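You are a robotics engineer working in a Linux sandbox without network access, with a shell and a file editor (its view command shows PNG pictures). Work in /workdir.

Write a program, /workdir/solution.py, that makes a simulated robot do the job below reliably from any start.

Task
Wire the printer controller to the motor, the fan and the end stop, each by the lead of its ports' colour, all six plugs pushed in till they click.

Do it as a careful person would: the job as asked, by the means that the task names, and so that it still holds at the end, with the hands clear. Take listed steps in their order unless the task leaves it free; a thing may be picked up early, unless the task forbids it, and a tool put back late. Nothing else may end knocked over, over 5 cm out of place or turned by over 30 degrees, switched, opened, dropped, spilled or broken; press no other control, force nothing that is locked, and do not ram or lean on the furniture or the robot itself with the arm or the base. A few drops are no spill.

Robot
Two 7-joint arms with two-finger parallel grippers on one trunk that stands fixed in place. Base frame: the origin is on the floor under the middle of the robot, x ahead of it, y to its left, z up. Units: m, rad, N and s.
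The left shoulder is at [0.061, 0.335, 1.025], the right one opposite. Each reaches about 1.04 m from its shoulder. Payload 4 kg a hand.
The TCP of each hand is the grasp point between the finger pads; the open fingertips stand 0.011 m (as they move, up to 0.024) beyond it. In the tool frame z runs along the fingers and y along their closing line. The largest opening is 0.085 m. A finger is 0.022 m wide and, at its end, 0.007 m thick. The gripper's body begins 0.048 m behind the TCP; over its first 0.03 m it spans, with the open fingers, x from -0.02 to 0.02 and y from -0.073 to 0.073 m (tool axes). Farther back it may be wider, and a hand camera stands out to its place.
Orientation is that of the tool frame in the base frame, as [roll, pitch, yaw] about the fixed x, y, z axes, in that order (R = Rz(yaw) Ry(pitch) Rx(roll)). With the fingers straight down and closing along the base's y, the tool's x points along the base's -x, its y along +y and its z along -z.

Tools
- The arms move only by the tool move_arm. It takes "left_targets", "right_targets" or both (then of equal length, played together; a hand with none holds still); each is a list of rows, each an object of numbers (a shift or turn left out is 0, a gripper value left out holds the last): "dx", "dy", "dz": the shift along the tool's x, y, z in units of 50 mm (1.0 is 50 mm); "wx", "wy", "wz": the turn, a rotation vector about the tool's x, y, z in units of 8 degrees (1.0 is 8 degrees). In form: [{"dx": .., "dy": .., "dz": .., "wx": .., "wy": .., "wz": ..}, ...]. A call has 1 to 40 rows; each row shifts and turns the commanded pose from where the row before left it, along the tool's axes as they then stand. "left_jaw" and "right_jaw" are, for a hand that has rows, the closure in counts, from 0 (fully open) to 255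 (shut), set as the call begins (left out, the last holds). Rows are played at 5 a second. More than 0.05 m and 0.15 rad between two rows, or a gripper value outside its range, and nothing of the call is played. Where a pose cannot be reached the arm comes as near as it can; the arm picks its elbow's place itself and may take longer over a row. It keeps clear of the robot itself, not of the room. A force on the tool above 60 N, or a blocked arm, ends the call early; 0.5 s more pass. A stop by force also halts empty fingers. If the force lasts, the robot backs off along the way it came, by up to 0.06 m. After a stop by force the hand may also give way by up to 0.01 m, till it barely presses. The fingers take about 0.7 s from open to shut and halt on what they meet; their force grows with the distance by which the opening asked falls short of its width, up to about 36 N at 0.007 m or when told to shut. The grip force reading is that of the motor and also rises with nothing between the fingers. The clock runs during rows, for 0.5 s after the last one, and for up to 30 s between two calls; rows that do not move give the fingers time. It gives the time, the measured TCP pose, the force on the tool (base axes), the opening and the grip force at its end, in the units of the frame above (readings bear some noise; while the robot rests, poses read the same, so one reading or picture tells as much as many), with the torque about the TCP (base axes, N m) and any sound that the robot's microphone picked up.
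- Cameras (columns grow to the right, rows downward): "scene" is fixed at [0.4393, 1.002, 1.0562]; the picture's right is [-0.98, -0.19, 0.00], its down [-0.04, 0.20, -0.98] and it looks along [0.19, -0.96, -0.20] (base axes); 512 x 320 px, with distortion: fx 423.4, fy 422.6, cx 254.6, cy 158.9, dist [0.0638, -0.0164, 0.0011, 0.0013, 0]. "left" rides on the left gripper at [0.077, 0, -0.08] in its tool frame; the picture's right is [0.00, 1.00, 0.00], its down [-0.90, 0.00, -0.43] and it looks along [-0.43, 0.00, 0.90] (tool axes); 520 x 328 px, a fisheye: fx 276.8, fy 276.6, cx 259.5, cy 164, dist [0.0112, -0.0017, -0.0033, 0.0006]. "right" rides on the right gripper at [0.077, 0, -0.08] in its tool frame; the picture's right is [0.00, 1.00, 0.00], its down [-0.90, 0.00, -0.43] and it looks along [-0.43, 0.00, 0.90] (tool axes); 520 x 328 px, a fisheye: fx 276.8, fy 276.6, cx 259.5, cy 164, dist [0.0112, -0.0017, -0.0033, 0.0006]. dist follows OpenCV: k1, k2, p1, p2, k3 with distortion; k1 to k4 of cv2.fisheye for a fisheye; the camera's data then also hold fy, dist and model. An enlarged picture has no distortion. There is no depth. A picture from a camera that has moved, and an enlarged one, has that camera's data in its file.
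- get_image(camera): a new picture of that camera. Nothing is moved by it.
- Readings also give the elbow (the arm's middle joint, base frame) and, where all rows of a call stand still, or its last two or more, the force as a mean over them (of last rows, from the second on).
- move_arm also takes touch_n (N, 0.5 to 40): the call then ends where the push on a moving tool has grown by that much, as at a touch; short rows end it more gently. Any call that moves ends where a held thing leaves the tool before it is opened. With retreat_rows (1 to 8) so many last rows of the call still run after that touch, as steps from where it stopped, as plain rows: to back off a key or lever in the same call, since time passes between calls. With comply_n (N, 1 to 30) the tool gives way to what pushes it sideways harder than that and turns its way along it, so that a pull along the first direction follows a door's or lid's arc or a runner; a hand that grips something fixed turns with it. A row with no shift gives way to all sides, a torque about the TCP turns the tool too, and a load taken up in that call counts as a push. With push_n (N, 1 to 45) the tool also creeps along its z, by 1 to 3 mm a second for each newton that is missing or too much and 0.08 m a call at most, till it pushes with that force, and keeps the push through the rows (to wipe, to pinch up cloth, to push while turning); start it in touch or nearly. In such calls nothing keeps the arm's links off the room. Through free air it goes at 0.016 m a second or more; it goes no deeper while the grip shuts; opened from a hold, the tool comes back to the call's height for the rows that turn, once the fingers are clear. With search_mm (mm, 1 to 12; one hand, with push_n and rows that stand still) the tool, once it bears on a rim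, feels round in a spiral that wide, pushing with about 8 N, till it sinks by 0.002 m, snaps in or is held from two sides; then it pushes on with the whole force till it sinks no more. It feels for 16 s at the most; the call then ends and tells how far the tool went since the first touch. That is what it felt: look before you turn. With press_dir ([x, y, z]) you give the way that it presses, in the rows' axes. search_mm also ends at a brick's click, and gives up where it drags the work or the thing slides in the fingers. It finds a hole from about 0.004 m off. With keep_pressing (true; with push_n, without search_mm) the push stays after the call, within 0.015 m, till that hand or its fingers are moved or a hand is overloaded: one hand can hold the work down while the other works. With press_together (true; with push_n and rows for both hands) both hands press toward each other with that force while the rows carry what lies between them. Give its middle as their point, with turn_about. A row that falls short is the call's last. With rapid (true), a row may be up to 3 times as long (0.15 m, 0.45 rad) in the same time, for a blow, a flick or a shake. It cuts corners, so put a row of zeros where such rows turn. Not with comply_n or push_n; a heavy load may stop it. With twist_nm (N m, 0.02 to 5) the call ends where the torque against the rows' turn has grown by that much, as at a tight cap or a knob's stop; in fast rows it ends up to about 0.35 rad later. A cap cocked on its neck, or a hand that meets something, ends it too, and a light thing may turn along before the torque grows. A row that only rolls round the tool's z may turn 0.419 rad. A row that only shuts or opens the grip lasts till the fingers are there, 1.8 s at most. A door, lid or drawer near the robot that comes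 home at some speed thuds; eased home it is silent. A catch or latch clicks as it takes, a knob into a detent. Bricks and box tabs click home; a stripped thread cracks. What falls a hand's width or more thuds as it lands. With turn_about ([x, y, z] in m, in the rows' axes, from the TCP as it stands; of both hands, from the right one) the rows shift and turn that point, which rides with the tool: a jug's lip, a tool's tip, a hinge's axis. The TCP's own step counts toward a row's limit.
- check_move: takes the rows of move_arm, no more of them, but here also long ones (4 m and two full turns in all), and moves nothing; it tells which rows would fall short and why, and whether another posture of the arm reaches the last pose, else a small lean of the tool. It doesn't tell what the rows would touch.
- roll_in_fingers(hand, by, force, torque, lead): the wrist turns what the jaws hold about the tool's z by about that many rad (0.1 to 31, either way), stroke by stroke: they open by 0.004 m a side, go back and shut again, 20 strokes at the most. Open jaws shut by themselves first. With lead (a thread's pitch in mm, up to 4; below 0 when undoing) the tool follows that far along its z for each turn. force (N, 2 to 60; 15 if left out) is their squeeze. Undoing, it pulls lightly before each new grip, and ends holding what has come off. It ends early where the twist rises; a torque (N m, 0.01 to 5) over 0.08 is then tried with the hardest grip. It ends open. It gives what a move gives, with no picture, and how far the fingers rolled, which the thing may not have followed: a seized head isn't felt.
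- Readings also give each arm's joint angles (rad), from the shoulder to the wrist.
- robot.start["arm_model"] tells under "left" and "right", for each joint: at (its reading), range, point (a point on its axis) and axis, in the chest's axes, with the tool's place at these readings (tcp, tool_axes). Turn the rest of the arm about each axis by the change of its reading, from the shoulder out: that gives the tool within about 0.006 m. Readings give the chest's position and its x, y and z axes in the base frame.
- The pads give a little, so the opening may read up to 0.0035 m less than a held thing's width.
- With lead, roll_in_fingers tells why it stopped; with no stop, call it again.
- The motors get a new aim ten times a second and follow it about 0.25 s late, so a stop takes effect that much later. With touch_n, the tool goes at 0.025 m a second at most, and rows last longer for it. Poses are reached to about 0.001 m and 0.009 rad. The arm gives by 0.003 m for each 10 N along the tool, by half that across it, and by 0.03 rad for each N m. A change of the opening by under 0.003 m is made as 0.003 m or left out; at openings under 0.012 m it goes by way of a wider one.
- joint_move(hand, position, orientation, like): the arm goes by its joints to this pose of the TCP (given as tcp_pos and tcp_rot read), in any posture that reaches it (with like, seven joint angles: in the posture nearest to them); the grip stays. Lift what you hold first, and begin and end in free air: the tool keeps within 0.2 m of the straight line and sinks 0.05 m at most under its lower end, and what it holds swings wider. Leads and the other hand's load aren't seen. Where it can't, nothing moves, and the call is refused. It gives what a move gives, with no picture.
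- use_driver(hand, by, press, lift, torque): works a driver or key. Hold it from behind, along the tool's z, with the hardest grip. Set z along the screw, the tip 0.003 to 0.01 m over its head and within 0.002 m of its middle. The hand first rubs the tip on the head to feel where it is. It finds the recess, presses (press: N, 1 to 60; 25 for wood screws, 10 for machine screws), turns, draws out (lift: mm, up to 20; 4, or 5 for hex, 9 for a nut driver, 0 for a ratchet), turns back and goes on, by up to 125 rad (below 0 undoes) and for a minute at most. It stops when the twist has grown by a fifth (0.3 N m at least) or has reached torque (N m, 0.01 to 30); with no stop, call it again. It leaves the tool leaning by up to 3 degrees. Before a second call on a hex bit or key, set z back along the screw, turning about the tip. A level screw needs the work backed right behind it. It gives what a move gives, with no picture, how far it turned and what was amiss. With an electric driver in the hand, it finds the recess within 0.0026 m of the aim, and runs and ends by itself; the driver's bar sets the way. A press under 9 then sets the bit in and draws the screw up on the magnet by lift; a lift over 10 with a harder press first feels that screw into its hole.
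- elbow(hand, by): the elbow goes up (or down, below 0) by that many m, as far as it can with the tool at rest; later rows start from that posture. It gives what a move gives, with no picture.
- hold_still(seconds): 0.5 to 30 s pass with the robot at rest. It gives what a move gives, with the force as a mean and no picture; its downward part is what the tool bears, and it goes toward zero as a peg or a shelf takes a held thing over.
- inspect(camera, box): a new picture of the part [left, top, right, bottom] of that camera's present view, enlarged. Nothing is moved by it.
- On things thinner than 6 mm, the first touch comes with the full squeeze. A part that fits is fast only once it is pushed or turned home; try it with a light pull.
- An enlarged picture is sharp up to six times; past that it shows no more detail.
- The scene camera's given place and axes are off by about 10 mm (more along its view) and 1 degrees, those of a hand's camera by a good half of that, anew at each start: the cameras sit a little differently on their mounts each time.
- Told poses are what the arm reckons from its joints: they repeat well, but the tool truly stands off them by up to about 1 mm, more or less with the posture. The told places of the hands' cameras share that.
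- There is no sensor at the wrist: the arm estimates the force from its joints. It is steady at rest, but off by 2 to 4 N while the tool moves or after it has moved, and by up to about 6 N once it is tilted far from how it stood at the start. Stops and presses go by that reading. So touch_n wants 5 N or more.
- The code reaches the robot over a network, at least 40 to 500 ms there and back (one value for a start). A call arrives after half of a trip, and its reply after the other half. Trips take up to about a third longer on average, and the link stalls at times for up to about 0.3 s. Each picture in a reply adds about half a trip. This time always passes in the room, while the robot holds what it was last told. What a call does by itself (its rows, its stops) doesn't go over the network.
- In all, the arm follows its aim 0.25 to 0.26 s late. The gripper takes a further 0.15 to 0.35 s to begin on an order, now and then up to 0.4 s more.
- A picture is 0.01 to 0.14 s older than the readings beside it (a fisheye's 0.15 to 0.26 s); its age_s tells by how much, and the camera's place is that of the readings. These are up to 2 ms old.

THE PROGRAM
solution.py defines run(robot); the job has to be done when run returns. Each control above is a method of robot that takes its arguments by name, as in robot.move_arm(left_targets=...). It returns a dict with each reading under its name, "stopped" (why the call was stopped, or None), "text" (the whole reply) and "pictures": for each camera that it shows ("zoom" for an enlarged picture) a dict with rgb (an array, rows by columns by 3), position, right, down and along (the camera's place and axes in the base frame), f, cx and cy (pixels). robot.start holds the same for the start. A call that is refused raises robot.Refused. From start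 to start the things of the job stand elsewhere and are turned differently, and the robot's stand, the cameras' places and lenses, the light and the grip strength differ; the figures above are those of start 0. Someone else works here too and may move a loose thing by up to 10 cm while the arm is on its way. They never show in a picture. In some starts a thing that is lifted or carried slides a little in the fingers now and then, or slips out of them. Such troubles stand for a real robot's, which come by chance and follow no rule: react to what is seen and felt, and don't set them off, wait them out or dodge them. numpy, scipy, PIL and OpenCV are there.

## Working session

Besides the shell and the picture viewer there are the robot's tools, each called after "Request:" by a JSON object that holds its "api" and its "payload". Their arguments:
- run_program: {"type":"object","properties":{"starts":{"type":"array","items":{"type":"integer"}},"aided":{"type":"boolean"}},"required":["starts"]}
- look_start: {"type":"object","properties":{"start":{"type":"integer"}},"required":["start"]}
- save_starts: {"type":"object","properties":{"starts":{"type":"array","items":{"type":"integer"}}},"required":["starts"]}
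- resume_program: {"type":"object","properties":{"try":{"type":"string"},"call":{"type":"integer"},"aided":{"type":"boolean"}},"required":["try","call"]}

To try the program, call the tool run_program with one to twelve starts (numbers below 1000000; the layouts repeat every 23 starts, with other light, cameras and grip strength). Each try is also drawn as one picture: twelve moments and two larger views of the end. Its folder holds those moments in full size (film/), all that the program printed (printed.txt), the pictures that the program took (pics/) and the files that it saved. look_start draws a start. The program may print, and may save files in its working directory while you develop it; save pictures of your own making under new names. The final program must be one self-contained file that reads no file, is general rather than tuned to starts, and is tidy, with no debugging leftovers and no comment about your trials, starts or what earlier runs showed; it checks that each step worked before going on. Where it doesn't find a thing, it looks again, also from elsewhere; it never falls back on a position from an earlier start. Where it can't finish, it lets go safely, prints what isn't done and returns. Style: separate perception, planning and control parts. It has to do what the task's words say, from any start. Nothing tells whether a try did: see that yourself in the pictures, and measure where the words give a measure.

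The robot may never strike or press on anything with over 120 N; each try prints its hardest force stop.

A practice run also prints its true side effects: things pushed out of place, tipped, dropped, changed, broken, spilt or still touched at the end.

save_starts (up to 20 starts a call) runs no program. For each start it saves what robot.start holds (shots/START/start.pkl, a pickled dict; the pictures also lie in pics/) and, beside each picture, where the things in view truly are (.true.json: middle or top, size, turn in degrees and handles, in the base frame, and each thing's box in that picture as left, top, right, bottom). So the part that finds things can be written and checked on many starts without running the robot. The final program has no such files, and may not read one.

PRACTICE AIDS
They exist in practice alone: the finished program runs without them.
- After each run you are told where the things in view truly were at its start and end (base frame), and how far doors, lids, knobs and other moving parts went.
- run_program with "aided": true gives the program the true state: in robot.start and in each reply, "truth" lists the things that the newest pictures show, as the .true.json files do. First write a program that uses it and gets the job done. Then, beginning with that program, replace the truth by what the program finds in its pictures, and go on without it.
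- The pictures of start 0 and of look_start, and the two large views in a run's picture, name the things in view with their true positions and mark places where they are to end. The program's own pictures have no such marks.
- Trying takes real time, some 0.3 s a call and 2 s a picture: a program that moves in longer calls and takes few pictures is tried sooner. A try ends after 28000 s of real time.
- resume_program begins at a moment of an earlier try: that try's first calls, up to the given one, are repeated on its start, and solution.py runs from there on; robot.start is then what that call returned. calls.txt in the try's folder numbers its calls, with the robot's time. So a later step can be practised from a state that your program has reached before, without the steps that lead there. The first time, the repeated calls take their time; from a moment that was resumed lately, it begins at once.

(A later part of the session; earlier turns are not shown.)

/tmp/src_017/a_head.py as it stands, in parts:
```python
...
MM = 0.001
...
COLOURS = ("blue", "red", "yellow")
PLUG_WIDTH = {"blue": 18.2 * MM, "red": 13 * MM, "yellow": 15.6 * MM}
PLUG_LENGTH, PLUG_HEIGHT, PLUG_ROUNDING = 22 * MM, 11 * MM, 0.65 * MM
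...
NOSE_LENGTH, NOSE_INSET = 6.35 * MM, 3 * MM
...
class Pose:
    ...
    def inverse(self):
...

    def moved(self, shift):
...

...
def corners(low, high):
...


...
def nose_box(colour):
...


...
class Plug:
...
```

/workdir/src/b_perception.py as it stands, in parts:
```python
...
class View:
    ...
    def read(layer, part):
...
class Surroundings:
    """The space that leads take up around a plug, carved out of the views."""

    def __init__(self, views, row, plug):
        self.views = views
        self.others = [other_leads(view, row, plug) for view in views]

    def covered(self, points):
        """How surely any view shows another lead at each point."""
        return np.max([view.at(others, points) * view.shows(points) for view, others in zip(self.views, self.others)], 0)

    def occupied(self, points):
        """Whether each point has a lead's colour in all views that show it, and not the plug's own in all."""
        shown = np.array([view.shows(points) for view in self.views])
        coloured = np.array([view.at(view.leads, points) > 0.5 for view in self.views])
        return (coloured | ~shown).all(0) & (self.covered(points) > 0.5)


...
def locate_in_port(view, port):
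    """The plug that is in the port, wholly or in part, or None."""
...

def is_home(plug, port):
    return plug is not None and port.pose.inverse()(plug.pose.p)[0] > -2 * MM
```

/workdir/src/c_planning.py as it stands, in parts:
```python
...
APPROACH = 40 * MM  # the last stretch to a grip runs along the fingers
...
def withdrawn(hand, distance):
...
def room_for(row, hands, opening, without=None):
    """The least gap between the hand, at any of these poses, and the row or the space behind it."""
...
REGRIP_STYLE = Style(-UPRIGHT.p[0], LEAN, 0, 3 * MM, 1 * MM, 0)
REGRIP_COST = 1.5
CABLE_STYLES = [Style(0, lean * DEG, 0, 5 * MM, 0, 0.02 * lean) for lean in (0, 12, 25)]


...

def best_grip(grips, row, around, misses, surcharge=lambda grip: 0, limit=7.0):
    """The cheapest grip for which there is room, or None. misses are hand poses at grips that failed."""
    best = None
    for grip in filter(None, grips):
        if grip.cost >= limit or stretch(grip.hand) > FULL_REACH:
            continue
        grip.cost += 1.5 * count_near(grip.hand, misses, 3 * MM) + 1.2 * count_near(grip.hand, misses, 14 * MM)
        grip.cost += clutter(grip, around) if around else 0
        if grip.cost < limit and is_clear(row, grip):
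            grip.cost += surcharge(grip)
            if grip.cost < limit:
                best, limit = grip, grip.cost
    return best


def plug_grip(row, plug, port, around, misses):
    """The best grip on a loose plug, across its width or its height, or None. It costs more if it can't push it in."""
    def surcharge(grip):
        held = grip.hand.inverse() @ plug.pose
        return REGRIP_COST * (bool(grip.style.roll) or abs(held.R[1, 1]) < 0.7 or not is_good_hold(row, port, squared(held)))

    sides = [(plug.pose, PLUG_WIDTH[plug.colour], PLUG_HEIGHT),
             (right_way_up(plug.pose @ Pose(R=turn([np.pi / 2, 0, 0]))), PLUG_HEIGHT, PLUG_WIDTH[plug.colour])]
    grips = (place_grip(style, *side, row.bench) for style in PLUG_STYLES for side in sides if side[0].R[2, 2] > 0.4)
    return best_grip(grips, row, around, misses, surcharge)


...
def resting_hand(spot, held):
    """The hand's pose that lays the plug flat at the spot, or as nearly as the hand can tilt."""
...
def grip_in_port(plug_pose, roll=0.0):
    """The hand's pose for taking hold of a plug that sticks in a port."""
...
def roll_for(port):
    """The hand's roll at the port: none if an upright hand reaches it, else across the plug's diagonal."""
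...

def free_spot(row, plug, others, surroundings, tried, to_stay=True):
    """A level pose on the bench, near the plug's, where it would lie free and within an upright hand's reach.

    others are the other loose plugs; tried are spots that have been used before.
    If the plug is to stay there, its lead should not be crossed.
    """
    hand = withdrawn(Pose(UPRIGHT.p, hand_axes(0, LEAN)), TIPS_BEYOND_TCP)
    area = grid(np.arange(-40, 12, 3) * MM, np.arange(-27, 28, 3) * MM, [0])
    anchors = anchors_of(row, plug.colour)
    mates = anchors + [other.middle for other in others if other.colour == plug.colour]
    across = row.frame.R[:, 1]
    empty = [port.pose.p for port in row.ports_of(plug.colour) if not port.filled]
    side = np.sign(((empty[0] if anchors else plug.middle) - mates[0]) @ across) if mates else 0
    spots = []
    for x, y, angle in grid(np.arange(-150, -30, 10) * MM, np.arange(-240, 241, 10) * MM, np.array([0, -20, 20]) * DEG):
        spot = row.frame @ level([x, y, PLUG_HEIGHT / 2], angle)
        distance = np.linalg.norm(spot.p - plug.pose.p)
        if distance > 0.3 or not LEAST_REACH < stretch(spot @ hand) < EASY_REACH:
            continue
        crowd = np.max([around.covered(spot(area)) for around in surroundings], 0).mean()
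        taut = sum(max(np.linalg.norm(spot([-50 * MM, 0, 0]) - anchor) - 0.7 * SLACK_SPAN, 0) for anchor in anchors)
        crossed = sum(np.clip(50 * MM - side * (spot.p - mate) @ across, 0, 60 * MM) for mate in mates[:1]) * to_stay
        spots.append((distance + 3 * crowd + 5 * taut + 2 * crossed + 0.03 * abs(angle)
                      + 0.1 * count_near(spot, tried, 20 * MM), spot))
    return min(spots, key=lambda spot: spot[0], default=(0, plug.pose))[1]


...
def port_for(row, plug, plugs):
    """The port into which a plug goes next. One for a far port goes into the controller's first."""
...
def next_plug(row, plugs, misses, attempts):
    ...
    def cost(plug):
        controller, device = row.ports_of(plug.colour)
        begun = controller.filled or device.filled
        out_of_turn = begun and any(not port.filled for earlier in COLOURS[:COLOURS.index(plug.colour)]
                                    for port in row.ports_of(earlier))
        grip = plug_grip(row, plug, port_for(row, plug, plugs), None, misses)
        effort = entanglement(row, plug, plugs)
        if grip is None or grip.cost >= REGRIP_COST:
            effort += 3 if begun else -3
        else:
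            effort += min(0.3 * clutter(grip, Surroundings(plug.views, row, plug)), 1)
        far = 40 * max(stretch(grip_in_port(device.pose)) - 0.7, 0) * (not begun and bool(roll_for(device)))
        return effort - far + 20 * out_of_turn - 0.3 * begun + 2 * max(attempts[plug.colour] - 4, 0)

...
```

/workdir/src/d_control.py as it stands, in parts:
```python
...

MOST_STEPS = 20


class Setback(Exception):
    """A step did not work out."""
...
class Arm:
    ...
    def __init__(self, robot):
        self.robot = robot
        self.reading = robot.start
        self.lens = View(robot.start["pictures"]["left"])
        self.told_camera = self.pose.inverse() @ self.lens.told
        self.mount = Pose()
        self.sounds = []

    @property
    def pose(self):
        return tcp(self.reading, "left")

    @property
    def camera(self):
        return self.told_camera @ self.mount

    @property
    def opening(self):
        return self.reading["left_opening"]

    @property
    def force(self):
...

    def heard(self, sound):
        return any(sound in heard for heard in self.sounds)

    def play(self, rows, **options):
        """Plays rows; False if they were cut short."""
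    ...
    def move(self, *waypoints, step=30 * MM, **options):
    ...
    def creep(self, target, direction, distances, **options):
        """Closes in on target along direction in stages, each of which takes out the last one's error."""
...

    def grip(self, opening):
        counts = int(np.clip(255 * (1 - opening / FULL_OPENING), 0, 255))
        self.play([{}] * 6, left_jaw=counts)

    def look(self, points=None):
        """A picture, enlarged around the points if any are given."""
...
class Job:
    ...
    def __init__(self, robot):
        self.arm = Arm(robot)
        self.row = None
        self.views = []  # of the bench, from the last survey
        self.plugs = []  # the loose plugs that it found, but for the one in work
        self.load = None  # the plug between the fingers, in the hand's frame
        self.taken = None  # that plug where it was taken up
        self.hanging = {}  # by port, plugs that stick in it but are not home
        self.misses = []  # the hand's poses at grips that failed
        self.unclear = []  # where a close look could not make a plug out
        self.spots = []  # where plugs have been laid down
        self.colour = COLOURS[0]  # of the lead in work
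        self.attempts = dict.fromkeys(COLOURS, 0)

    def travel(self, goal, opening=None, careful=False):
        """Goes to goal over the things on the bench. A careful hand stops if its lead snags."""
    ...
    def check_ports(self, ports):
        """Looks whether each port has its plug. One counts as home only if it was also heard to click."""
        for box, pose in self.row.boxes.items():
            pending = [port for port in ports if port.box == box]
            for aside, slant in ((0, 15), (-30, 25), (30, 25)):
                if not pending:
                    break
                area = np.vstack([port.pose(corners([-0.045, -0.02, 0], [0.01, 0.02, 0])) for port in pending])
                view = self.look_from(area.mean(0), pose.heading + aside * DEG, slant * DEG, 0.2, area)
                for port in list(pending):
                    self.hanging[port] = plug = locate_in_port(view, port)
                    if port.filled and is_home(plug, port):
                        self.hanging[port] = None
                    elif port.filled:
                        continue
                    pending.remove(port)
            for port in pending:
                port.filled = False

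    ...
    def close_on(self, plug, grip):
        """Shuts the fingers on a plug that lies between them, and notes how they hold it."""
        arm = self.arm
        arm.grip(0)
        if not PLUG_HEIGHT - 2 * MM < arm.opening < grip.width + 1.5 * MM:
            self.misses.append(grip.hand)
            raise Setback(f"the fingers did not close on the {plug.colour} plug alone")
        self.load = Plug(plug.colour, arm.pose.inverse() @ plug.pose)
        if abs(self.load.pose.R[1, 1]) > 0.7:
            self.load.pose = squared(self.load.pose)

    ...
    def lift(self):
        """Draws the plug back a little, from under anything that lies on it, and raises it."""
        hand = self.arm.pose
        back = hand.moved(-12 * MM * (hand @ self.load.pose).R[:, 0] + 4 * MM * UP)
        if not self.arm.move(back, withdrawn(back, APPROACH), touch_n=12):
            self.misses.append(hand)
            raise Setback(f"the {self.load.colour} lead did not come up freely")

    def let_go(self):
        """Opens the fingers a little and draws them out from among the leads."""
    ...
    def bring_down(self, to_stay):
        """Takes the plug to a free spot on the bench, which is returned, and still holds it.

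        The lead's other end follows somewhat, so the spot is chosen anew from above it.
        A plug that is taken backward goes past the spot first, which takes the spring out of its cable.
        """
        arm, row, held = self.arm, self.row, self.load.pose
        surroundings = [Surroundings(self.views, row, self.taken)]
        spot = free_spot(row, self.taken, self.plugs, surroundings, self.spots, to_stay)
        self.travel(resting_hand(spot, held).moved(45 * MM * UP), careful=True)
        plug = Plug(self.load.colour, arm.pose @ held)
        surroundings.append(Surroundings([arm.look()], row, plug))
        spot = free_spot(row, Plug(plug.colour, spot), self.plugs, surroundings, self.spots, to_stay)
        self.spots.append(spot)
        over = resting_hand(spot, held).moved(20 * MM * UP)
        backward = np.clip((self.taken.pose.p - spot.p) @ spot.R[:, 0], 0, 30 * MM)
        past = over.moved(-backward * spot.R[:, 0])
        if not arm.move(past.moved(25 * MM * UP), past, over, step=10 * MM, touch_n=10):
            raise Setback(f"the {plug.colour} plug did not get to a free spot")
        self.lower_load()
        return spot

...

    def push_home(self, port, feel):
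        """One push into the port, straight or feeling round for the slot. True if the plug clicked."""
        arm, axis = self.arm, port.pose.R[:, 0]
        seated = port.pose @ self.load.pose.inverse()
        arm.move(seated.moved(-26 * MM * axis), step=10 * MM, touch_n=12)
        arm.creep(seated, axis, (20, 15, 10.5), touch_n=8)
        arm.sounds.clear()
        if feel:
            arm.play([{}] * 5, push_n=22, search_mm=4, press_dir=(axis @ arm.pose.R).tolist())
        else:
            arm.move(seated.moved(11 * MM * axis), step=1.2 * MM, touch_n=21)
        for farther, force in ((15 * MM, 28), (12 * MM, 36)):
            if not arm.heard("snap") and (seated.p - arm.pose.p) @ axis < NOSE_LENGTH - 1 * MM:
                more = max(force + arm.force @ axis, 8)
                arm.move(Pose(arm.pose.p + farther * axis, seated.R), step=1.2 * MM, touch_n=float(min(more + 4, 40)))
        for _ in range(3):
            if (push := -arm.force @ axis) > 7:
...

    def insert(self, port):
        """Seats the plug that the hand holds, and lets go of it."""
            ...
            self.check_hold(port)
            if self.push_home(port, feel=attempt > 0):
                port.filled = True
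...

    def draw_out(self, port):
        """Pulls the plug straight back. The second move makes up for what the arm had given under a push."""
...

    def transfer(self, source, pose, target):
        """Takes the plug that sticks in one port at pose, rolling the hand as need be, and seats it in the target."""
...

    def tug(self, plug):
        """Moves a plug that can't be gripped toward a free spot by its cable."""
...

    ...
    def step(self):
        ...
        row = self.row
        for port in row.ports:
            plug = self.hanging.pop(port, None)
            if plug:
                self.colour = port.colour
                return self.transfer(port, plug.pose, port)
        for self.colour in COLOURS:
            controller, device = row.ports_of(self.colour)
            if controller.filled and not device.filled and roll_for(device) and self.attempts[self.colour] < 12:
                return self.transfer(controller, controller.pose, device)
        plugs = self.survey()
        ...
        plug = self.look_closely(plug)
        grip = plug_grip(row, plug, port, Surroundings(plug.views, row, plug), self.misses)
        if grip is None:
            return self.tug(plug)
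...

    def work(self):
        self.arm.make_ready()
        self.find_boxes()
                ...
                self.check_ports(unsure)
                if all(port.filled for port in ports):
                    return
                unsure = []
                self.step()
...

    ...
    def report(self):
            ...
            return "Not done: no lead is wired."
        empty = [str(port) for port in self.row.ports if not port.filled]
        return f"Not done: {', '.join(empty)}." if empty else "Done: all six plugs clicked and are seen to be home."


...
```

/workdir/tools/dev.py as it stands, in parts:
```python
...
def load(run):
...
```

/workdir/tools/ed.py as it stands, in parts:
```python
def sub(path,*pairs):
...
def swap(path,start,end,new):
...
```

```bash
cd /workdir && cat tools/pushes.py && python3 tools/pushes.py 018 | cut -c1-220 | head -100
```

```text
import re,sys,glob,numpy as np
for d in sys.argv[1:]:
  for fn in sorted(glob.glob(f'/workdir/runs/{d}*/out.txt')):
    print(fn.split('/')[-2]); L=open(fn).read().split('\n'); held=''
    for i,l in enumerate(L):
        if '< look_in_hand' in l: held=re.sub(r' +',' ',re.search(r'<\[.*',l)[0])
        if '> push_home' in l:
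            seq=[]
            for m in L[i+1:]:
                if '< push_home' in m: break
                k=re.search(r"#(\d+) .*?move (\d+) (\{.*\})? ?<\[(.*?)\] \[(.*?)\]> F (\[.*?\])",m)
                if k: seq.append((k[1],k[3] or '',np.array(k[4].split(),float),np.array(k[5].split(),float),np.array(eval(k[6])),'snap' in m,'stopped' in m))
            if len(seq)<5: continue
            p0,r0=seq[3][2],seq[3][3]; B=abs(r0[2]+90)<45
            ax=np.array([[0,1,0],[-1,0,0],[0,0,1]]) if B else np.eye(3)
            s=' | '.join(f"{re.sub(r'[^0-9]','',o)[:2] or '--'}: {' '.join(f'{x:.1f}' for x in ax@(p-p0)-[10.5,0,0])} dp{r[1]-r0[1]:.0f} F{' '.join(f'{x:.0f}' for x in -ax@F)}{' SNAP' if sn else ''}{' stop' if st else ''}" for c,o,p,r,F,sn,st in seq[4:])
            print(' ',seq[0][0],l.split('(')[1].split()[0][:4]+l.split('/')[1][0],f'r{(r0[0]%360)-180:.0f} l{r0[1]:.0f}',s)
018_start25
  50 fan/r r0 l12 21: 0.8 -0.2 0.3 dp-0 F2 -1 -3 SNAP stop
  76 endy r-0 l12 21: 0.3 0.0 0.2 dp-1 F2 -1 1 SNAP stop
  102 contb r-0 l12 21: -1.0 -0.2 0.5 dp-0 F-1 -2 3 SNAP stop
  128 motob r-0 l18 21: -5.4 0.3 0.5 dp-0 F2 -3 -1 stop | 29: 0.2 0.1 0.3 dp0 F-11 -2 4 SNAP stop
  180 contr r-0 l12 21: 1.6 -0.3 0.7 dp-1 F2 0 1 SNAP stop
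  206 conty r0 l12 21: 1.7 0.5 1.2 dp-1 F1 -3 0 SNAP stop
018_start27
  69 motob r-0 l12 21: -5.2 0.6 0.4 dp-0 F2 2 -1 stop
  78 motob r0 l12 22: -5.0 -0.9 0.2 dp-0 F10 6 -6 | --: -7.9 3.8 -2.9 dp-0 F0 1 -0
  88 motob r-0 l12 22: -6.0 -2.1 -0.2 dp-0 F7 3 -4
  122 motob r-0 l12 21: -4.4 -0.1 0.6 dp-1 F2 -0 -1 stop | 30: -0.5 0.3 0.8 dp-1 F25 3 -4 SNAP | --: -1.1 0.3 0.1 dp0 F0 -1 1
  148 fan/r r-0 l12 21: 0.7 -0.2 -0.6 dp-0 F2 2 0 SNAP stop
  172 conty r0 l12 21: -0.4 -0.1 -0.4 dp0 F1 -1 -2 SNAP stop
  197 contb r0 l12 21: 0.8 1.0 0.6 dp-0 F2 0 -0 SNAP stop
  221 contr r-0 l12 21: -0.1 1.6 0.3 dp-1 F2 0 -1 SNAP stop
  245 endy r0 l6 21: -5.1 -0.6 0.2 dp-0 F4 -0 -1 stop | 28: -4.3 -0.6 0.9 dp-2 F28 -6 -5 | 12: 2.8 -0.3 0.0 dp-1 F26 -5 -3 SNAP | --: 1.8 -0.3 -0.5 dp1 F16 -3 -2 | --: 1.3 -0.1 -0.8 dp2 F-2 0 3
018_start29
  54 motob r-0 l12 21: -0.2 0.5 1.1 dp-1 F1 2 -0 SNAP stop
  80 contr r0 l12 21: -2.6 -0.6 1.6 dp-1 F0 1 -4 stop | 31: 0.8 -0.6 1.8 dp-1 F29 1 -9 SNAP | --: -0.1 -0.3 0.7 dp1 F-8 0 0
  108 contb r0 l12 21: -3.0 0.0 0.9 dp0 F-0 -1 -1 stop | 32: -0.1 -0.1 0.9 dp-1 F29 1 -9 SNAP | --: -0.9 -0.1 0.3 dp1 F-6 0 1
  136 endy r0 l12 21: -3.4 0.4 0.3 dp-0 F-3 -1 0 stop | 35: -0.4 0.0 0.5 dp-1 F22 -5 -6 SNAP | --: -0.9 0.1 0.0 dp0 F-4 -0 -0
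  162 fan/r r0 l12 21: -2.9 -0.3 -0.1 dp-1 F1 -0 -1 stop | 30: -0.3 -0.3 0.2 dp-2 F27 -2 -8 SNAP | --: -0.9 -0.3 -0.6 dp0 F-4 1 -0
  206 conty r0 l12 21: 0.2 0.1 -0.1 dp-0 F0 -1 -2 SNAP stop
018_start35
  50 contb r0 l8 21: -1.0 1.1 0.6 dp-0 F-2 1 1 SNAP stop
  76 motob r0 l13 21: -2.0 0.7 -0.6 dp-0 F-4 1 -0 stop | 35: 1.0 1.0 -0.1 dp-1 F25 3 -5 SNAP | --: 0.5 0.9 -0.7 dp0 F-0 -1 1
  104 endy r-0 l12 21: 0.8 0.5 0.9 dp-0 F-0 2 0 SNAP stop
  130 fan/r r0 l12 21: 0.0 0.6 0.7 dp-1 F3 0 -2 SNAP stop
  154 contr r-0 l-1 21: 1.2 -0.6 1.5 dp-0 F1 2 -1 SNAP stop
  178 conty r0 l28 21: -10.8 -0.2 0.9 dp-0 F2 2 -3 stop
  215 conty r-0 l12 21: -4.7 0.5 0.8 dp-0 F2 2 -1 stop | 29: 1.1 0.3 1.2 dp-1 F24 -0 -5 SNAP | --: 0.1 0.1 0.7 dp1 F-5 0 1
  249 contb r0 l12 21: -5.8 -0.4 1.0 dp-0 F2 2 -2 stop | 30: -0.2 -0.8 0.7 dp-0 F24 2 -7 SNAP | --: -0.8 -0.7 0.0 dp1 F-6 1 -0
  274 fan/r r0 l13 21: 1.0 0.1 1.4 dp-1 F2 2 -1 SNAP stop
018_start38
  50 motob r0 l12 21: 0.3 -0.2 -0.6 dp-1 F4 -2 0 SNAP stop
  76 endy r-0 l12 21: 0.3 0.0 0.3 dp-1 F2 -0 1 SNAP stop
  100 contb r0 l12 21: 0.2 -0.1 -0.2 dp-0 F2 -1 -1 SNAP stop
  145 fan/r r-0 l12 21: -0.3 0.3 1.0 dp-0 F3 -1 0 SNAP stop
  169 contr r0 l12 21: 0.9 -0.8 -0.2 dp-1 F1 -1 -0 SNAP stop
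  212 conty r0 l12 21: -1.0 0.1 0.4 dp-0 F-3 0 1 SNAP stop
018_start39
  79 conty r0 l0 21: 0.5 0.5 0.9 dp-1 F14 -0 -1 SNAP | --: 0.4 0.5 0.7 dp-1 F7 0 -1
  96 endy r34 l10 21: 0.6 -0.2 0.1 dp-0 F10 -2 -1 SNAP | --: 0.6 -0.2 0.1 dp-0 F5 -2 -1
  123 contr r0 l5 21: 0.8 0.9 -0.2 dp-1 F13 -0 -0 SNAP | --: 0.5 0.7 -0.5 dp0 F6 -1 -0
  140 fan/r r34 l10 21: -3.2 0.5 0.3 dp-1 F11 -1 0 | 20: 0.7 0.8 0.3 dp-1 F21 1 2 SNAP | --: 0.5 0.5 0.3 dp-0 F11 -0 1 | --: 0.3 0.3 0.2 dp-0 F7 0 1
  169 motob r-0 l12 21: -3.4 -0.9 0.2 dp-1 F-2 1 -0 stop | 33: -3.1 -0.6 0.5 dp-1 F20 1 -1 | 19: 0.8 -1.1 0.4 dp-1 F33 1 2 SNAP | --: 0.4 -1.0 -0.1 dp0 F8 1 -0 | --: 0.1 -1.2 -0.3 dp1 F2 1 2
  199 contb r0 l12 21: -4.3 0.7 0.5 dp-2 F1 0 -0 stop | 31: 0.0 0.6 0.5 dp-1 F14 -0 0 SNAP | --: 0.3 0.4 0.3 dp-1 F5 1 0
  227 contr r0 l12 21: 0.2 -0.1 1.2 dp-1 F14 0 -1 SNAP | --: 0.0 -0.2 1.0 dp-0 F6 0 -1
  254 conty r-0 l-0 21: -2.5 0.7 0.4 dp-1 F17 -1 0 | 15: 1.0 0.7 0.4 dp-1 F30 -0 1 SNAP | --: 0.8 0.5 0.1 dp0 F14 0 0 | --: 0.5 0.4 0.0 dp1 F6 -1 -0
018_start41
  59 conty r0 l12 21: 0.8 0.5 0.5 dp-1 F12 1 1 SNAP | --: 0.6 0.4 0.4 dp-0 F6 -1 1
  76 endy r35 l10 21: -3.9 0.7 0.4 dp-0 F14 2 3 | 18: 1.4 0.3 0.4 dp-0 F22 4 3 SNAP | --: 1.3 0.0 0.2 dp0 F13 2 3 | --: 1.2 -0.1 0.2 dp0 F8 2 3 | --: 1.0 -0.2 0.0 dp1 F4 3 3
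  106 contr r0 l12 21: -3.3 0.3 1.0 dp-1 F19 -1 0 | 13: 0.1 0.4 0.9 dp-1 F30 0 1 SNAP | --: -0.2 0.2 0.5 dp0 F15 -0 1 | --: -0.4 0.0 0.0 dp1 F6 0 1
  125 fan/r r34 l10 21: -3.5 0.3 -0.5 dp-1 F15 -3 -1 | 17: 1.5 0.1 -0.6 dp-1 F23 -3 -2 SNAP | --: 1.2 -0.2 -0.7 dp-0 F13 -3 -2 | --: 0.5 -0.2 -0.8 dp0 F8 -2 -2 | --: 0.3 -0.3 -0.9 dp0 F4 -3 -2
  155 contb r0 l12 21: -4.9 0.9 0.6 dp-1 F18 -0 -0 | 14: 0.5 0.7 0.2 dp-0 F1 2 -0 SNAP stop
  180 motob r0 l12 21: 0.6 0.4 0.9 dp-1 F19 1 1 SNAP | --: 0.3 0.3 0.6 dp-0 F4 1 1
  232 contr r0 l12 21: -3.7 0.7 0.2 dp-1 F15 -1 -2 | 17: 0.3 0.5 0.2 dp-1 F28 0 -1 SNAP | --: 0.0 0.4 -0.1 dp0 F12 -1 -1 | --: -0.3 0.4 -0.6 dp1 F5 -1 -2
  278 conty r0 l12 21: 0.1 0.2 0.2 dp-0 F14 2 -1 SNAP | --: -0.1 0.0 0.0 dp0 F6 0 -1
018_start42
  88 conty r0 l17 21: 0.7 -0.1 1.3 dp-1 F11 -2 -1 SNAP | --: 0.6 -0.1 1.2 dp-0 F6 -0 -2
  105 endy r34 l10 21: 2.0 -0.7 0.9 dp-0 F9 -0 1 SNAP | --: 1.9 -0.8 0.8 dp-0 F6 -0 1
  151 motob r0 l12 21: 1.0 0.3 0.4 dp-1 F16 -1 -1 SNAP | --: 0.6 0.2 0.1 dp0 F4 0 0
  176 contb r-0 l7 21: 2.1 0.2 -0.6 dp-1 F13 -1 3 SNAP | --: 2.0 0.3 -0.8 dp-1 F5 -0 4
  201 contr r0 l12 21: -1.0 -0.3 0.7 dp-1 F16 -3 -0 | 16: 3.2 -0.3 0.7 dp-1 F28 -3 -0 SNAP | --: 2.7 -0.3 0.3 dp-0 F11 -1 2 | --: 2.3 -0.5 0.2 dp0 F5 -1 2
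  229 fan/r r-0 l12 21: 0.3 0.0 0.5 dp-0 F11 -1 2 SNAP | --: 0.2 0.1 0.3 dp-0 F6 -0 2
  254 conty r0 l12 21: 1.2 -0.4 0.8 dp-1 F12 -1 -2 SNAP | --: 1.0 -0.4 0.6 dp-0 F6 -1 -1
018_start43
  50 contb r0 l12 21: 0.8 0.5 -0.3 dp-0 F-1 -0 0 SNAP stop
  76 fan/r r-0 l12 21: -2.9 -0.2 0.0 dp-1 F2 -0 1 stop | 30: 0.6 -0.1 0.3 dp-2 F26 -5 -5 SNAP | --: -0.2 0.1 -0.3 dp0 F-4 -3 1
  104 motob r-0 l12 21: -5.2 0.9 0.5 dp-1 F2 -0 0 stop
  113 motob r0 l12 22: -0.8 -1.7 3.4 dp-8 F5 -9 -6 | 27: 2.0 -0.2 -0.4 dp-2 F31 -5 -10 SNAP | --: 1.1 -0.3 -1.2 dp0 F-5 -9 -2
  141 contr r0 l12 21: -0.2 0.4 0.1 dp-0 F-0 -0 -2 SNAP stop
  167 conty r-0 l12 21: 0.7 0.4 0.4 dp-0 F2 -1 2 SNAP stop
  191 endy r0 l12 21: 1.2 -0.2 0.5 dp-1 F1 -2 -0 SNAP stop
018_start44
  57 conty r0 l13 21: 1.0 0.1 -0.3 dp-1 F11 3 -1 SNAP | --: 0.9 0.0 -0.5 dp-0 F6 3 -1
  74 endy r34 l10 21: -5.1 1.1 1.7 dp-1 F15 0 -1 | 16: -0.3 1.0 1.2 dp-0 F24 1 -0 SNAP | --: -0.3 0.8 1.1 dp0 F13 0 -1 | --: -0.6 0.6 0.9 dp0 F8 -1 -1 | --: -0.8 0.5 0.8 dp1 F5 -0 -0
  145 contr r-0 l12 21: -2.3 0.8 0.5 dp-1 F16 1 -1 | 16: 1.5 0.5 0.3 dp-1 F27 3 2 SNAP | --: 1.2 0.3 -0.1 dp0 F11 2 2 | --: 0.9 0.1 -0.4 dp1 F5 1 1
  164 fan/r r34 l10 21: -3.3 0.4 0.7 dp-1 F15 1 -0 | 17: 1.0 0.2 0.6 dp-1 F23 3 2 SNAP | --: 0.8 0.1 0.5 dp-0 F13 2 1 | --: 0.5 -0.1 0.3 dp0 F6 2 2
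  193 contb r0 l12 21: -3.7 0.8 1.0 dp-1 F18 2 1 | 13: 1.5 0.4 0.8 dp-1 F0 3 -1 SNAP stop
  220 motob r0 l12 21: 1.9 -0.2 -0.3 dp-1 F15 3 -2 SNAP | --: 1.7 -0.3 -0.5 dp-0 F4 2 -2
  247 contr r0 l11 21: -2.4 1.2 0.3 dp-1 F17 1 -2 | 14: 1.5 1.1 0.0 dp-1 F28 0 -0 SNAP | --: 1.2 1.0 -0.4 dp0 F13 -1 -2 | --: 0.7 0.8 -0.6 dp1 F5 0 -2
  276 conty r0 l18 21: 0.8 -0.1 0.4 dp-1 F10 2 2 SNAP | --: 1.7 -0.4 0.5 dp-0 F5 3 2
018_start45
  60 conty r0 l15 21: 0.8 0.1 0.6 dp-1 F12 -2 1 SNAP | --: 0.7 0.1 0.4 dp-1 F6 -1 2
  77 endy r33 l10 21: -4.6 0.9 -0.3 dp-0 F16 -6 -4 | --: -4.8 0.7 -0.5 dp0 F10 -6 -4 | --: -5.0 0.6 -0.6 dp0 F6 -5 -3
  88 endy r34 l10 22: 1.4 0.6 1.0 dp-2 F0 -4 1 SNAP stop
  114 contr r0 l12 21: -3.3 0.4 1.4 dp-2 F17 -4 -1 | 14: 0.8 0.2 1.2 dp-1 F-1 -1 -1 SNAP stop
  131 fan/r r35 l10 21: -3.9 0.9 0.1 dp-1 F15 -6 3 | 17: 0.4 0.8 -0.3 dp-0 F24 -5 2 SNAP | --: 0.2 0.6 -0.6 dp0 F14 -2 3 | --: 0.1 0.4 -0.7 dp1 F7 -3 3 | --: -0.1 0.4 -0.8 dp1 F4 -1 3
  161 motob r0 l12 21: -1.7 0.0 1.2 dp-1 F-4 -0 1 stop | 35: -0.1 -0.1 1.1 dp-1 F19 -0 0 SNAP | --: -0.6 -0.1 0.6 dp0 F6 -1 -0
  187 contb r-0 l12 21: 0.7 0.4 -0.1 dp-1 F15 -1 -2 SNAP | --: 0.5 0.3 -0.3 dp-0 F6 -1 -3
  237 contr r0 l12 21: -3.0 0.6 0.3 dp-1 F15 -1 1 | 17: 0.4 0.5 0.3 dp-1 F30 -2 -0 SNAP | --: 0.1 0.5 -0.1 dp0 F12 -1 1 | --: -0.4 0.1 -0.4 dp1 F7 -2 -0
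  265 conty r0 l12 21: 1.0 -0.2 0.2 dp-1 F12 -1 -1 SNAP | --: 0.9 -0.3 0.0 dp-0 F5 -2 -0
018_start49
  47 conty r0 l12 21: -4.4 -0.6 0.5 dp-2 F18 -4 -1 | 13: 1.5 -0.6 -0.1 dp-1 F28 -3 1 SNAP | --: 1.2 -0.5 -0.4 dp-0 F12 -1 1 | --: 0.9 -0.7 -0.7 dp0 F6 -2 2
  66 endy r34 l10 21: -4.9 0.8 0.3 dp-1 F16 -4 2 | 16: -4.6 0.9 0.3 dp-1 F27 -8 1 | 13: 4.0 0.8 -0.4 dp-0 F30 -3 4 SNAP | --: 3.7 0.7 -0.6 dp0 F17 -3 3 | --: 3.3 0.6 -0.7 dp1 F11 -2 3 | --: 3.0 0.5 -0.8 dp1 F6 0 4
  98 motob r0 l12 21: -5.3 0.1 0.4 dp-0 F4 -1 1 stop | 28: 0.4 -0.1 0.4 dp-0 F17 -3 2 SNAP | --: 0.0 -0.1 0.0 dp1 F3 -3 1
  124 fan/r r-0 l12 21: -2.8 0.9 1.3 dp-1 F13 -3 0 | 18: 1.1 0.5 1.4 dp-1 F24 -4 -1 SNAP | --: 0.9 0.3 1.1 dp-1 F12 -3 -1 | --: 0.8 0.2 1.0 dp-0 F6 -2 -1
  187 contb r0 l0 21: 0.6 -0.1 0.7 dp-1 F15 -3 -4 SNAP | --: 0.4 -0.1 0.5 dp-1 F5 -2 -3
```

```bash
cd /workdir && cat tools/ed.py tools/devtail.py tools/brief.sh tools/around.sh tools/homes.py; cat solution.py | head -60
```

```text
def sub(path,*pairs):
    s=open(path).read()
    for a,b in pairs:
        assert s.count(a)==1,(s.count(a),a)
        s=s.replace(a,b)
    open(path,'w').write(s)
def swap(path,start,end,new):
    s=open(path).read()
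    assert s.count(start)==1,(s.count(start),start)
    i=s.index(start); j=s.index(end,i+len(start)) if end else len(s)
    open(path,'w').write(s[:i]+new+s[j:])
A,B,C,D=['/workdir/src/'+n for n in ('a_head.py','b_perception.py','c_planning.py','d_control.py')]


# ======== development tracing (not part of the final program)
import pickle as _pickle, traceback as _tb, time as _time, functools as _ft
np.set_printoptions(precision=2, suppress=True, linewidth=200)
_out = None
_depth = [0]
_n = [0]
def _say(*a):
    global _out
    if _out is None: _out = open('out.txt', 'w')
    print('  ' * _depth[0], *a, file=_out, flush=True)
def _f(x):
    if isinstance(x, Pose):
        e = Rotation.from_matrix(x.R).as_euler('xyz', degrees=True)
        return f"<{x.p*1000} {e.round(1)}>"
    if isinstance(x, Plug): return f"Plug({x.colour} {_f(x.pose)} s={x.score:.2f})"
    if isinstance(x, Port): return f"{x.box}/{x.colour}"
    if isinstance(x, Style): return f"Style(back {x.back/MM:.1f} lean {x.lean/DEG:.0f} roll {x.roll/DEG:.0f} gap {x.gap/MM:.1f} h {x.height/MM:.0f})"
    if isinstance(x, Grip): return f"Grip({_f(x.style)} cost {x.cost:.2f} stretch {stretch(x.hand):.3f} {_f(x.hand)})"
    if isinstance(x, Row): return 'Row' if _quiet[0] else 'Row ' + ' '.join(f"{k}{_f(v)}" for k, v in x.boxes.items())
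    if isinstance(x, View): return f'V{getattr(x,"n","")}'
    if isinstance(x, (Job, Arm, Surroundings)): return ''
    if isinstance(x, (list, tuple)): return '[' + ', '.join(_f(y) for y in x) + ']' if len(x) < 13 else f'[{len(x)} items]'
    if isinstance(x, np.ndarray): return str((x * 1000).round(2)) if x.size < 30 else 'array'
    if isinstance(x, float): return f"{x:.4f}"
    return str(x)[:80]
_quiet = [False]
def _trace(owner, name, args=True):
    f = getattr(owner, name) if owner else globals()[name]
    @_ft.wraps(f)
    def g(*a, **k):
        _quiet[0] = True
        head = name + '(' + (' '.join(_f(x) for x in a) + ' ' + ' '.join(f'{q}={_f(v)}' for q, v in k.items()) if args else '') + ')'
        _quiet[0] = False
        if owner: _say('>', head)
        _depth[0] += 1
        t = _time.process_time()
        try: r = f(*a, **k)
        except Exception as e:
            _depth[0] -= 1; _say('!', name, repr(e)); raise
        _depth[0] -= 1
        if not owner and name == 'plug_grip' and not a[3]: return r
        if not owner: _say('=', head, '->', _f(r), f'{_time.process_time()-t:.1f}s')
        elif r is not None: _say('<', name, _f(r))
        return r
    if owner: setattr(owner, name, g)
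    else: globals()[name] = g
for _name in [n for n in vars(Job) if callable(vars(Job)[n]) and not n.startswith('_') and n not in ('look_from', 'look_with', 'report', 'travel', 'work', 'finish', 'step')]: _trace(Job, _name)
for _name in ('find_controller', 'find_row', 'calibrate', 'find_plugs', 'plug_grip', 'locate_loose', 'locate_released', 'cable_grip', 'free_spot', 'next_plug', 'locate_in_port', 'tug_shift'):
    if _name in globals(): _trace(None, _name, _name in ('locate_in_port',))
_log = []
class _Spy:
    def __init__(s, robot): s._r = robot; s.start = robot.start; s.Refused = robot.Refused; s.calls = 0; s.last = robot.start
    def __getattr__(s, name):
        f = getattr(s._r, name)
        def g(**k):
            s.calls += 1
            try: r = f(**k)
            except Exception as e:
                _say('REFUSED', name, e); raise
            if name in ('get_image', 'inspect'):
                _n[0] = s.calls
                _log.append(dict(call=s.calls, picture=list(r['pictures'].values())[0], tcp=tcp(s.last, 'left').vector(), opening=s.last['left_opening'],
                                 mount=_job[0].arm.mount.vector(), row=_row()))
                _say(f'#{s.calls}', name, k.get('box', ''))
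                return r
            s.last = r
            extra = [l[:170] for l in r['text'].split('\n') if not l.startswith(('right', 'chest', 'left_', 'clock', 'left joints'))]
            opts = {q: (np.round(v, 2).tolist() if q == 'press_dir' else v) for q, v in k.items() if q not in ('left_targets', 'right_targets', 'position', 'orientation', 'like')}
            _say(f'#{s.calls}', f"t{r['clock']:.0f}", name[:4], len(k.get('left_targets', [])), opts or '', _f(tcp(r, 'left')), 'F', r['left_force'], 'o', round(r['left_opening'] * 1000, 1),
                 'q', np.round(r['left_joint angles'], 1).tolist(), 'e', np.round(r['left_elbow'], 2).tolist(), *extra)
            return r
        return g
_job = [None]
def _row():
    row = _job[0].row
    return row and (dict((k, v.vector()) for k, v in row.boxes.items()), [p.filled for p in row.ports])
_init = Job.__init__
def _init2(self, robot):
    _job[0] = self; _init(self, robot)
Job.__init__ = _init2
_vinit = View.__init__
def _vinit2(self, *a, **k):
    _vinit(self, *a, **k); self.n = _n[0]
View.__init__ = _vinit2
_run = run
def run(robot):
    try:
        (globals().get('experiment') or _run)(_Spy(robot))
    except Exception:
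        _say(_tb.format_exc()); print(_tb.format_exc()[-600:])
    finally:
        _pickle.dump(_log, open('log.pkl', 'wb'))
# usage: brief.sh run  -- one line per decision
grep -E '> pick|> regrip|leant|elbo|! |> transfer|> tug|tug_shift|free_spot|heard|REFUSED|< look_in_hand.*s=0\.[0-6]|> push_home.*True|locate_in_port.*s=0|Error' runs/$1*/out.txt | grep -v -E '! (wire|pick|insert|transfer|lay_down|tug) .*(came down|hand was stopped|slip|not seen|slid)' | sed -E 's/ q \[[^]]*\]( e \[[^]]*\])?//; s/^ +//; s/Plug\(/(/g; s/ +/ /g; s/Grip\(Style//; s/74[56]\.[0-9]+ ?\] \[ ?-?0\. -?0\.//g; s/stopped in row.*/STOP/; s/\) stretch.*//; s/(stretch [0-9.]+).*/\1/; s/move [0-9]+ \{.touch_n.: ([0-9]+)\}/T\1/' | cut -c1-${2:-170}
tail -1 runs/$1*/printed.txt
# usage: around.sh run pattern before after
grep -B$3 -A$4 -m1 -E "$2" runs/$1*/out.txt | grep -v -E 'find_plugs' | sed -E 's/ q \[[^]]*\]( e \[[^]]*\])?//; s/ +/ /g; s/stopped in row ([0-9]+).*/STOP \1/' | cut -c1-${5:-170}
exec(open('/workdir/tools/dev.py').read())
import re
for d in sorted(sum([glob.glob(f'/workdir/runs/{r}*') for r in sys.argv[1:]],[])):
    L=pickle.load(open(d+'/log.pkl','rb')); r=L[-1]['row']
    if not r: continue
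    row=Row({k:Pose.from_vector(v) for k,v in r[0].items()}); out={}
    for m in re.finditer(r'locate_in_port\(V\d+ ([a-z ]+)/(\w+) \) -> Plug\(\w+ <(.*?)> s=(\S{4})',open(d+'/out.txt').read()):
        n=[float(x) for x in re.findall(r'-?\d+\.?\d*',m.group(3))]
        port=[p for p in row.ports if p.box==m.group(1) and p.colour==m.group(2)][0]
        out[str(port)]=f"{port.pose.inverse()(np.array(n[:3])/1000)[0]*1000:5.1f}({n[4]:4.1f},{m.group(4)})"
    print(os.path.basename(d).ljust(13),*[out.get(str(p),'-') for p in row.ports])
import numpy as np
from scipy.spatial.transform import Rotation
def run(robot):
    r=robot.start
    def show(n,r): print(n,r['clock'],np.round(np.array(r['left_tcp_pos'])*1000,1),np.degrees(r['left_tcp_rot']).round(1),r['left_force'],r['left_opening'],[l[:200] for l in r['text'].split('\n') if not l.startswith(('right','chest','left_','clock','left joints'))])
    show('start',r)
    R=Rotation.from_euler('xyz',r['left_tcp_rot']).as_matrix()
    for f in (10,18,28):
        r=robot.move_arm(left_targets=[{}]*8,push_n=f,press_dir=(np.array([1,0,0])@R).tolist()); show(f,r)
        r=robot.hold_still(seconds=0.5); show('still',r)
    r=robot.move_arm(left_targets=[{}]*6,left_jaw=170); show('open',r)
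    r=robot.move_arm(left_targets=[{'dz':-0.8}]*2); show('up',r)
```

```bash
cd /workdir && grep -h -o -E "heard: .*" runs/01[78]*/out.txt | sort | uniq -c | sort -rn | head; grep -h -E "snap.*pop|pop.*snap" runs/*/out.txt | head -3 | cut -c150-400
cat > /tmp/e1.py <<'EOF'
exec(open('/workdir/tools/ed.py').read())
sub(D,
('''    def heard(self, sound):
        return any(sound in heard for heard in self.sounds)

''','''    @property
    def clicked(self):
        """Whether the last plug that was heard went in rather than out."""
        return re.findall("snap|pop", " ".join(self.sounds))[-1:] == ["snap"]

'''),
('''    @property
    def force(self):
        return np.array(self.reading["left_force"])

''',''),
('''    def grip(self, opening):
''','''    def press(self, direction, force, **options):
        self.play([{}] * 8, push_n=force, press_dir=(direction @ self.pose.R).tolist(), **options)

    def grip(self, opening):
'''),
('''        self.misses = []  # the hand's''','''        self.reseated = []  # ports whose plugs have been pressed a second time
        self.misses = []  # the hand's'''),
('''        self.attempts = dict.fromkeys(COLOURS, 0)
''','''        self.attempts = dict.fromkeys(COLOURS, 0)
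        self.tugs = dict.fromkeys(COLOURS, 0)
'''),
('''                    self.hanging[port] = plug = locate_in_port(view, port)
                    if port.filled and is_home(plug, port):
                        self.hanging[port] = None
                    elif port.filled:
                        continue
                    pending.remove(port)
''','''                    plug = locate_in_port(view, port)
                    self.hanging.pop(port, None)
                    if plug and not (port.filled and gap_at(port, plug) < (2 if port in self.reseated else 1) * MM):
                        self.hanging[port] = plug
                    if plug or not port.filled:
                        pending.remove(port)
'''),
('''withdrawn(back, APPROACH), touch_n=12)''','''withdrawn(back, APPROACH), touch_n=9)'''),
('''        spot = free_spot(row, self.taken, self.plugs, surroundings, self.spots, to_stay)''',
 '''        spot = free_spot(row, self.taken, self.plugs, surroundings, self.spots, held, to_stay)'''),
('''self.plugs, surroundings, self.spots, to_stay)''','''self.plugs, surroundings, self.spots, held, to_stay)'''),
('''feel=attempt > 0''','''feel=attempt == 1'''),
('''            self.load = None
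            raise Setback(f"the plug did not come out of {port}")
''','''            self.load = None
            raise Setback(f"the plug did not come out of {port}")
        port.filled = False
'''),
('''        arm = self.arm
        view = arm.look(plug.pose(corners([-0.17''','''        arm = self.arm
        self.tugs[plug.colour] += 1
        view = arm.look(plug.pose(corners([-0.17'''),
('''        for port in row.ports:
            plug = self.hanging.pop(port, None)
            if plug:
                self.colour = port.colour
                return self.transfer(port, plug.pose, port)
''','''        if self.hanging:
            port, plug = self.hanging.popitem()
            self.colour = port.colour
            return self.reseat(port, plug)
'''),
('''self.transfer(controller, controller.pose, device)''','''self.transfer(controller, device)'''),
('''        grip = plug_grip(row, plug, port, Surroundings(plug.views, row, plug), self.misses)
''','''        limit = EASY_GRIP if self.tugs[plug.colour] < 2 else HARD_GRIP
        grip = plug_grip(row, plug, port, Surroundings(plug.views, row, plug, self.plugs), self.misses, limit)
'''),
('''                if all(port.filled for port in ports):
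                    return
''','''                if not self.undone():
                    return
'''),
('''    def work(self):
''','''    def undone(self):
        return [port for port in self.row.ports if not port.filled or port in self.hanging]

    def work(self):
'''),
('''        empty = [str(port) for port in self.row.ports if not port.filled]
        return f"Not done: {', '.join(empty)}." if empty else "Done: all six plugs clicked and are seen to be home."
''','''        undone = ", ".join(map(str, self.undone()))
        return f"Not done: {undone}." if undone else "Done: all six plugs clicked and are seen to be home."
'''),
)
swap(D,'    def push_home(','    def insert(','''    def press_on(self, port):
        """Presses the plug to the bottom of the port, harder if it has not clicked yet. True if it has clicked."""
        for force in PRESS_FORCES:
            self.arm.press(port.pose.R[:, 0], force)
            if self.arm.clicked:
                break
        return self.arm.clicked

    def push_home(self, port, feel):
        """One push into the port, straight or feeling round for the slot. True if the plug clicked."""
        arm, axis = self.arm, port.pose.R[:, 0]
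        seated = port.pose @ self.load.pose.inverse()
        arm.move(seated.moved(-26 * MM * axis), step=10 * MM, touch_n=12)
        arm.creep(seated, axis, (20, 15, 10.5), touch_n=8)
        arm.sounds.clear()
        if feel:
            arm.press(axis, PRESS_FORCES[0], search_mm=4)
        else:
            arm.move(seated.moved(11 * MM * axis), step=1.2 * MM, touch_n=21)
        at_the_slot = arm.clicked or (seated.p - arm.pose.p) @ axis < NOSE_LENGTH + 1.5 * MM
        return at_the_slot and self.press_on(port)

''')
swap(D,'    def transfer(','    def tug(','''    def take_hold(self, port, pose, roll):
        """Shuts the fingers on the plug that sticks in a port at pose."""
        arm, hand = self.arm, grip_in_port(pose, roll)
        width = PLUG_WIDTH[port.colour] * np.cos(roll) + PLUG_HEIGHT * abs(np.sin(roll))
        self.travel(withdrawn(hand, APPROACH), width + 8 * MM)
        if not arm.creep(hand, hand.R[:, 2], (22, 8, 0), touch_n=10):
            raise Setback(f"the fingers met something on their way to {port}")
        arm.grip(0)
        if abs(arm.opening - width) > 2 * MM:
            raise Setback(f"the fingers got no hold on the plug in {port}")
        self.taken, self.load = Plug(port.colour, pose), Plug(port.colour, arm.pose.inverse() @ pose)

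    def transfer(self, source, target):
        """Takes the plug out of one port, with the hand rolled as the other calls for, and seats it there."""
        self.take_hold(source, source.pose, roll_for(target))
        self.draw_out(source)
        self.insert(target)

    def reseat(self, port, plug):
        """Presses on a plug that is not quite home. If it has not clicked even then, it is put in anew."""
        clicked_before = port.filled and port not in self.reseated
        self.take_hold(port, plug.pose, roll_for(port))
        self.reseated.append(port)
        self.arm.sounds.clear()
        if self.press_on(port) or clicked_before:
            port.filled = True
            return self.let_go()
        self.draw_out(port)
        self.insert(port)

''')
sub(D,('''MOST_STEPS = 20
''','''MOST_STEPS = 26
PRESS_FORCES = (29, 42)
'''))
swap(B,'def is_home(',None,'''def gap_at(port, plug):
    """How far a plug stands short of the bottom of its port."""
    return -port.pose.inverse()(plug.pose.p)[0]


''')
sub(B,
('''    """The space that leads take up around a plug, carved out of the views."""

    def __init__(self, views, row, plug):
        self.views = views
''','''    """The space that leads take up around a plug, carved out of the views. neighbours are other loose plugs."""

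    def __init__(self, views, row, plug, neighbours=()):
        self.views = views
        self.neighbours = neighbours
'''),
('''        """Whether each point has a lead's colour in all views that show it, and not the plug's own in all."""
''','''        """Whether each point is at a neighbour's nose, or has another lead's colour in all views that show it."""
'''),
('''        return (coloured | ~shown).all(0) & (self.covered(points) > 0.5)
''','''        taken = (coloured | ~shown).all(0) & (self.covered(points) > 0.5)
        for neighbour in self.neighbours:
            local = neighbour.pose.inverse()(points)
            taken |= np.linalg.norm(local - np.clip(local, *nose_box(neighbour.colour)), axis=-1) < 1.5 * MM
        return taken
'''))
sub(C,
('''REGRIP_COST = 1.5
''','''REGRIP_COST = 1.5
EASY_GRIP, HARD_GRIP = 4.8, 10.0  # the most that a grip may cost before and after the lead has been tugged at
'''),
('''def best_grip(grips, row, around, misses, surcharge=lambda grip: 0, limit=7.0):''','''def best_grip(grips, row, around, misses, limit, surcharge=lambda grip: 0):'''),
('''def plug_grip(row, plug, port, around, misses):''','''def plug_grip(row, plug, port, around, misses, limit):'''),
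('''    return best_grip(grips, row, around, misses, surcharge)''','''    return best_grip(grips, row, around, misses, limit, surcharge)'''),
('''port_for(row, plug, plugs), None, misses)''','''port_for(row, plug, plugs), None, misses, EASY_GRIP)'''),
('''def free_spot(row, plug, others, surroundings, tried, to_stay=True):''','''def free_spot(row, plug, others, surroundings, tried, held=None, to_stay=True):'''),
('''    others are the other loose plugs; tried are spots that have been used before.
''','''    others are the other loose plugs; tried are spots that have been used before; held is its pose in the hand.
'''),
('''    return min(spots, key=lambda spot: spot[0], default=(0, plug.pose))[1]
''','''    roomy = (spot for _, spot in sorted(spots, key=lambda spot: spot[0])
             if held is None or room_for(row, [resting_hand(spot, held)], 30 * MM) > 6 * MM)
    return next(roomy, plug.pose)
'''))
EOF
python3 /tmp/e1.py && tail -5 src/b_perception.py && sh tools/build.sh && python3 -c "import solution" && python3 -m pyflakes solution.py 2>&1 | head; sh tools/brief.sh 018_start42 190 | grep -v -E 'elbo|locate_in' | head -30
```

```text
     79 heard: snap
     17 heard: pop
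     12 heard: snap stopped in row 17 (left hand): the force on the tool changed by as much as was asked; the commanded pose now lies on the row's line, as far along as the tool got
     11 heard: snap stopped in row 18 (left hand): the force on the tool changed by as much as was asked; the commanded pose now lies on the row's line, as far along as the tool got
     10 heard: snap stopped in row 19 (left hand): the force on the tool changed by as much as was asked; the commanded pose now lies on the row's line, as far along as the tool got
      4 heard: snap stopped in row 14 (left hand): the force on the tool changed by as much as was asked; the commanded pose now lies on the row's line, as far along as the tool got
      3 heard: snap stopped in row 5 (left hand): it sank and bears again, or is held from two sides; the commanded pose is now the measured one
      3 heard: snap stopped in row 20 (left hand): the force on the tool changed by as much as was asked; the commanded pose now lies on the row's line, as far along as the tool got
      3 heard: snap stopped in row 16 (left hand): the force on the tool changed by as much as was asked; the commanded pose now lies on the row's line, as far along as the tool got
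      3 heard: snap stopped in row 15 (left hand): the force on the tool changed by as much as was asked; the commanded pose now lies on the row's line, as far along as the tool got
def gap_at(port, plug):
    """How far a plug stands short of the bottom of its port."""
    return -port.pose.inverse()(plug.pose.p)[0]


python3.13: No module named pyflakes
> pick( (yellow <[819.87 279.05  111.1]> s=0.91) (back 16.5 lean -20 roll 0 gap 5.0 h 1) cost 1.88 stretch 0.727
> regrip( )
= free_spot() -> <[788.46 299.03  70.]> 0.2s
= free_spot() -> <[788.46 299.03  70.]> 0.5s
! regrip Setback('the yellow plug did not stay between the fingers')
> pick( (yellow <[787.07 300.36  110.8]> s=0.96) (back 16.5 lean -10 roll 0 gap 5.0 h 1) cost 1.76 stretch 0.714
> regrip( )
= free_spot() -> <[698.46 299.01  90.]> 0.2s
= free_spot() -> <[698.46 299.01  90.]> 0.6s
#92 t187 T21 <[670.8 328.5 794. ] [179.6 16.1 -90.3]> F [-2.1, -11.3, 1.3] o 15.6 heard: snap
> transfer( controller/yellow <[671.03 348.97 774.81] [ 0. 0. 90.]> end stop/yellow )
#101 t208 T40 <[661.4 303. 788.8] [-145.6 9.9 -83.3]> F [-0.5, 1.5, -0.6] o 18.7 heard: pop
#109 t232 T21 <[826.5 329.1 788.6] [-146. 9.3 -84. ]> F [-0.3, -9.2, -0.9] o 18.7 heard: snap
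> tug( (red <[722.51 363.43  102.9]> s=0.95) )
= free_spot() -> <[788.47 269.03  70.]> 0.2s
= tug_shift() -> [ 60. -80. 0.] 0.0s
> pick( (blue <[390.44 299.79  104.8]> s=0.94) (back 16.5 lean 12 roll 0 gap 5.0 h 1) cost 0.00 stretch 0.373
#155 t328 T21 <[460.7 327.7 795.6] [179.7 11. -90.3]> F [-1.0, -16.2, 1.1] o 18.0 heard: snap
> pick( (blue <[484.71 323.02 745.04] [ -0.5 -0.5 122.8]> s=0.95) (back 16.5 lean 6 roll 0 gap 5.0 h 1) cost 0.10 stretch 0.457
#180 t380 T21 <[570.2 330.7 797. ] [-179.9 5.4 -90.4]> F [-0.7, -13.3, -3.0] o 18.0 heard: snap
> pick( (red <[624.91 340.74  104.7]> s=0.92) (back 16.5 lean 12 roll 0 gap 5.0 h 1) cost 0.00 stretch 0.593
#206 t434 move 15 {'touch_n': 16.30036110672488} <[620.4 330.1 796.3] [-179.9 11.2 -90.1]> F [-3.2, -27.6, 0.1] o 13.3 heard: snap
> pick( (red <[765.13 324.09  82.7]> s=1.00) (back 16.5 lean 12 roll 0 gap 5.0 h 1) cost 0.00 stretch 0.702
#233 t488 T21 <[760.2 327.7 796.2] [-180. 11.2 -90.6]> F [-0.7, -11.4, -1.5] o 12.9 heard: snap
> pick( (yellow <[689.7 319.67  112.]> s=0.97) (back 16.5 lean 12 roll 0 gap 5.0 h 1) cost 0.00 stretch 0.669
#258 t539 T21 <[670.8 328. 795.9] [179.5 11.1 -90.4]> F [-1.4, -12.1, 1.7] o 15.6 heard: snap
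Done: all six plugs clicked and are seen to be home.
```

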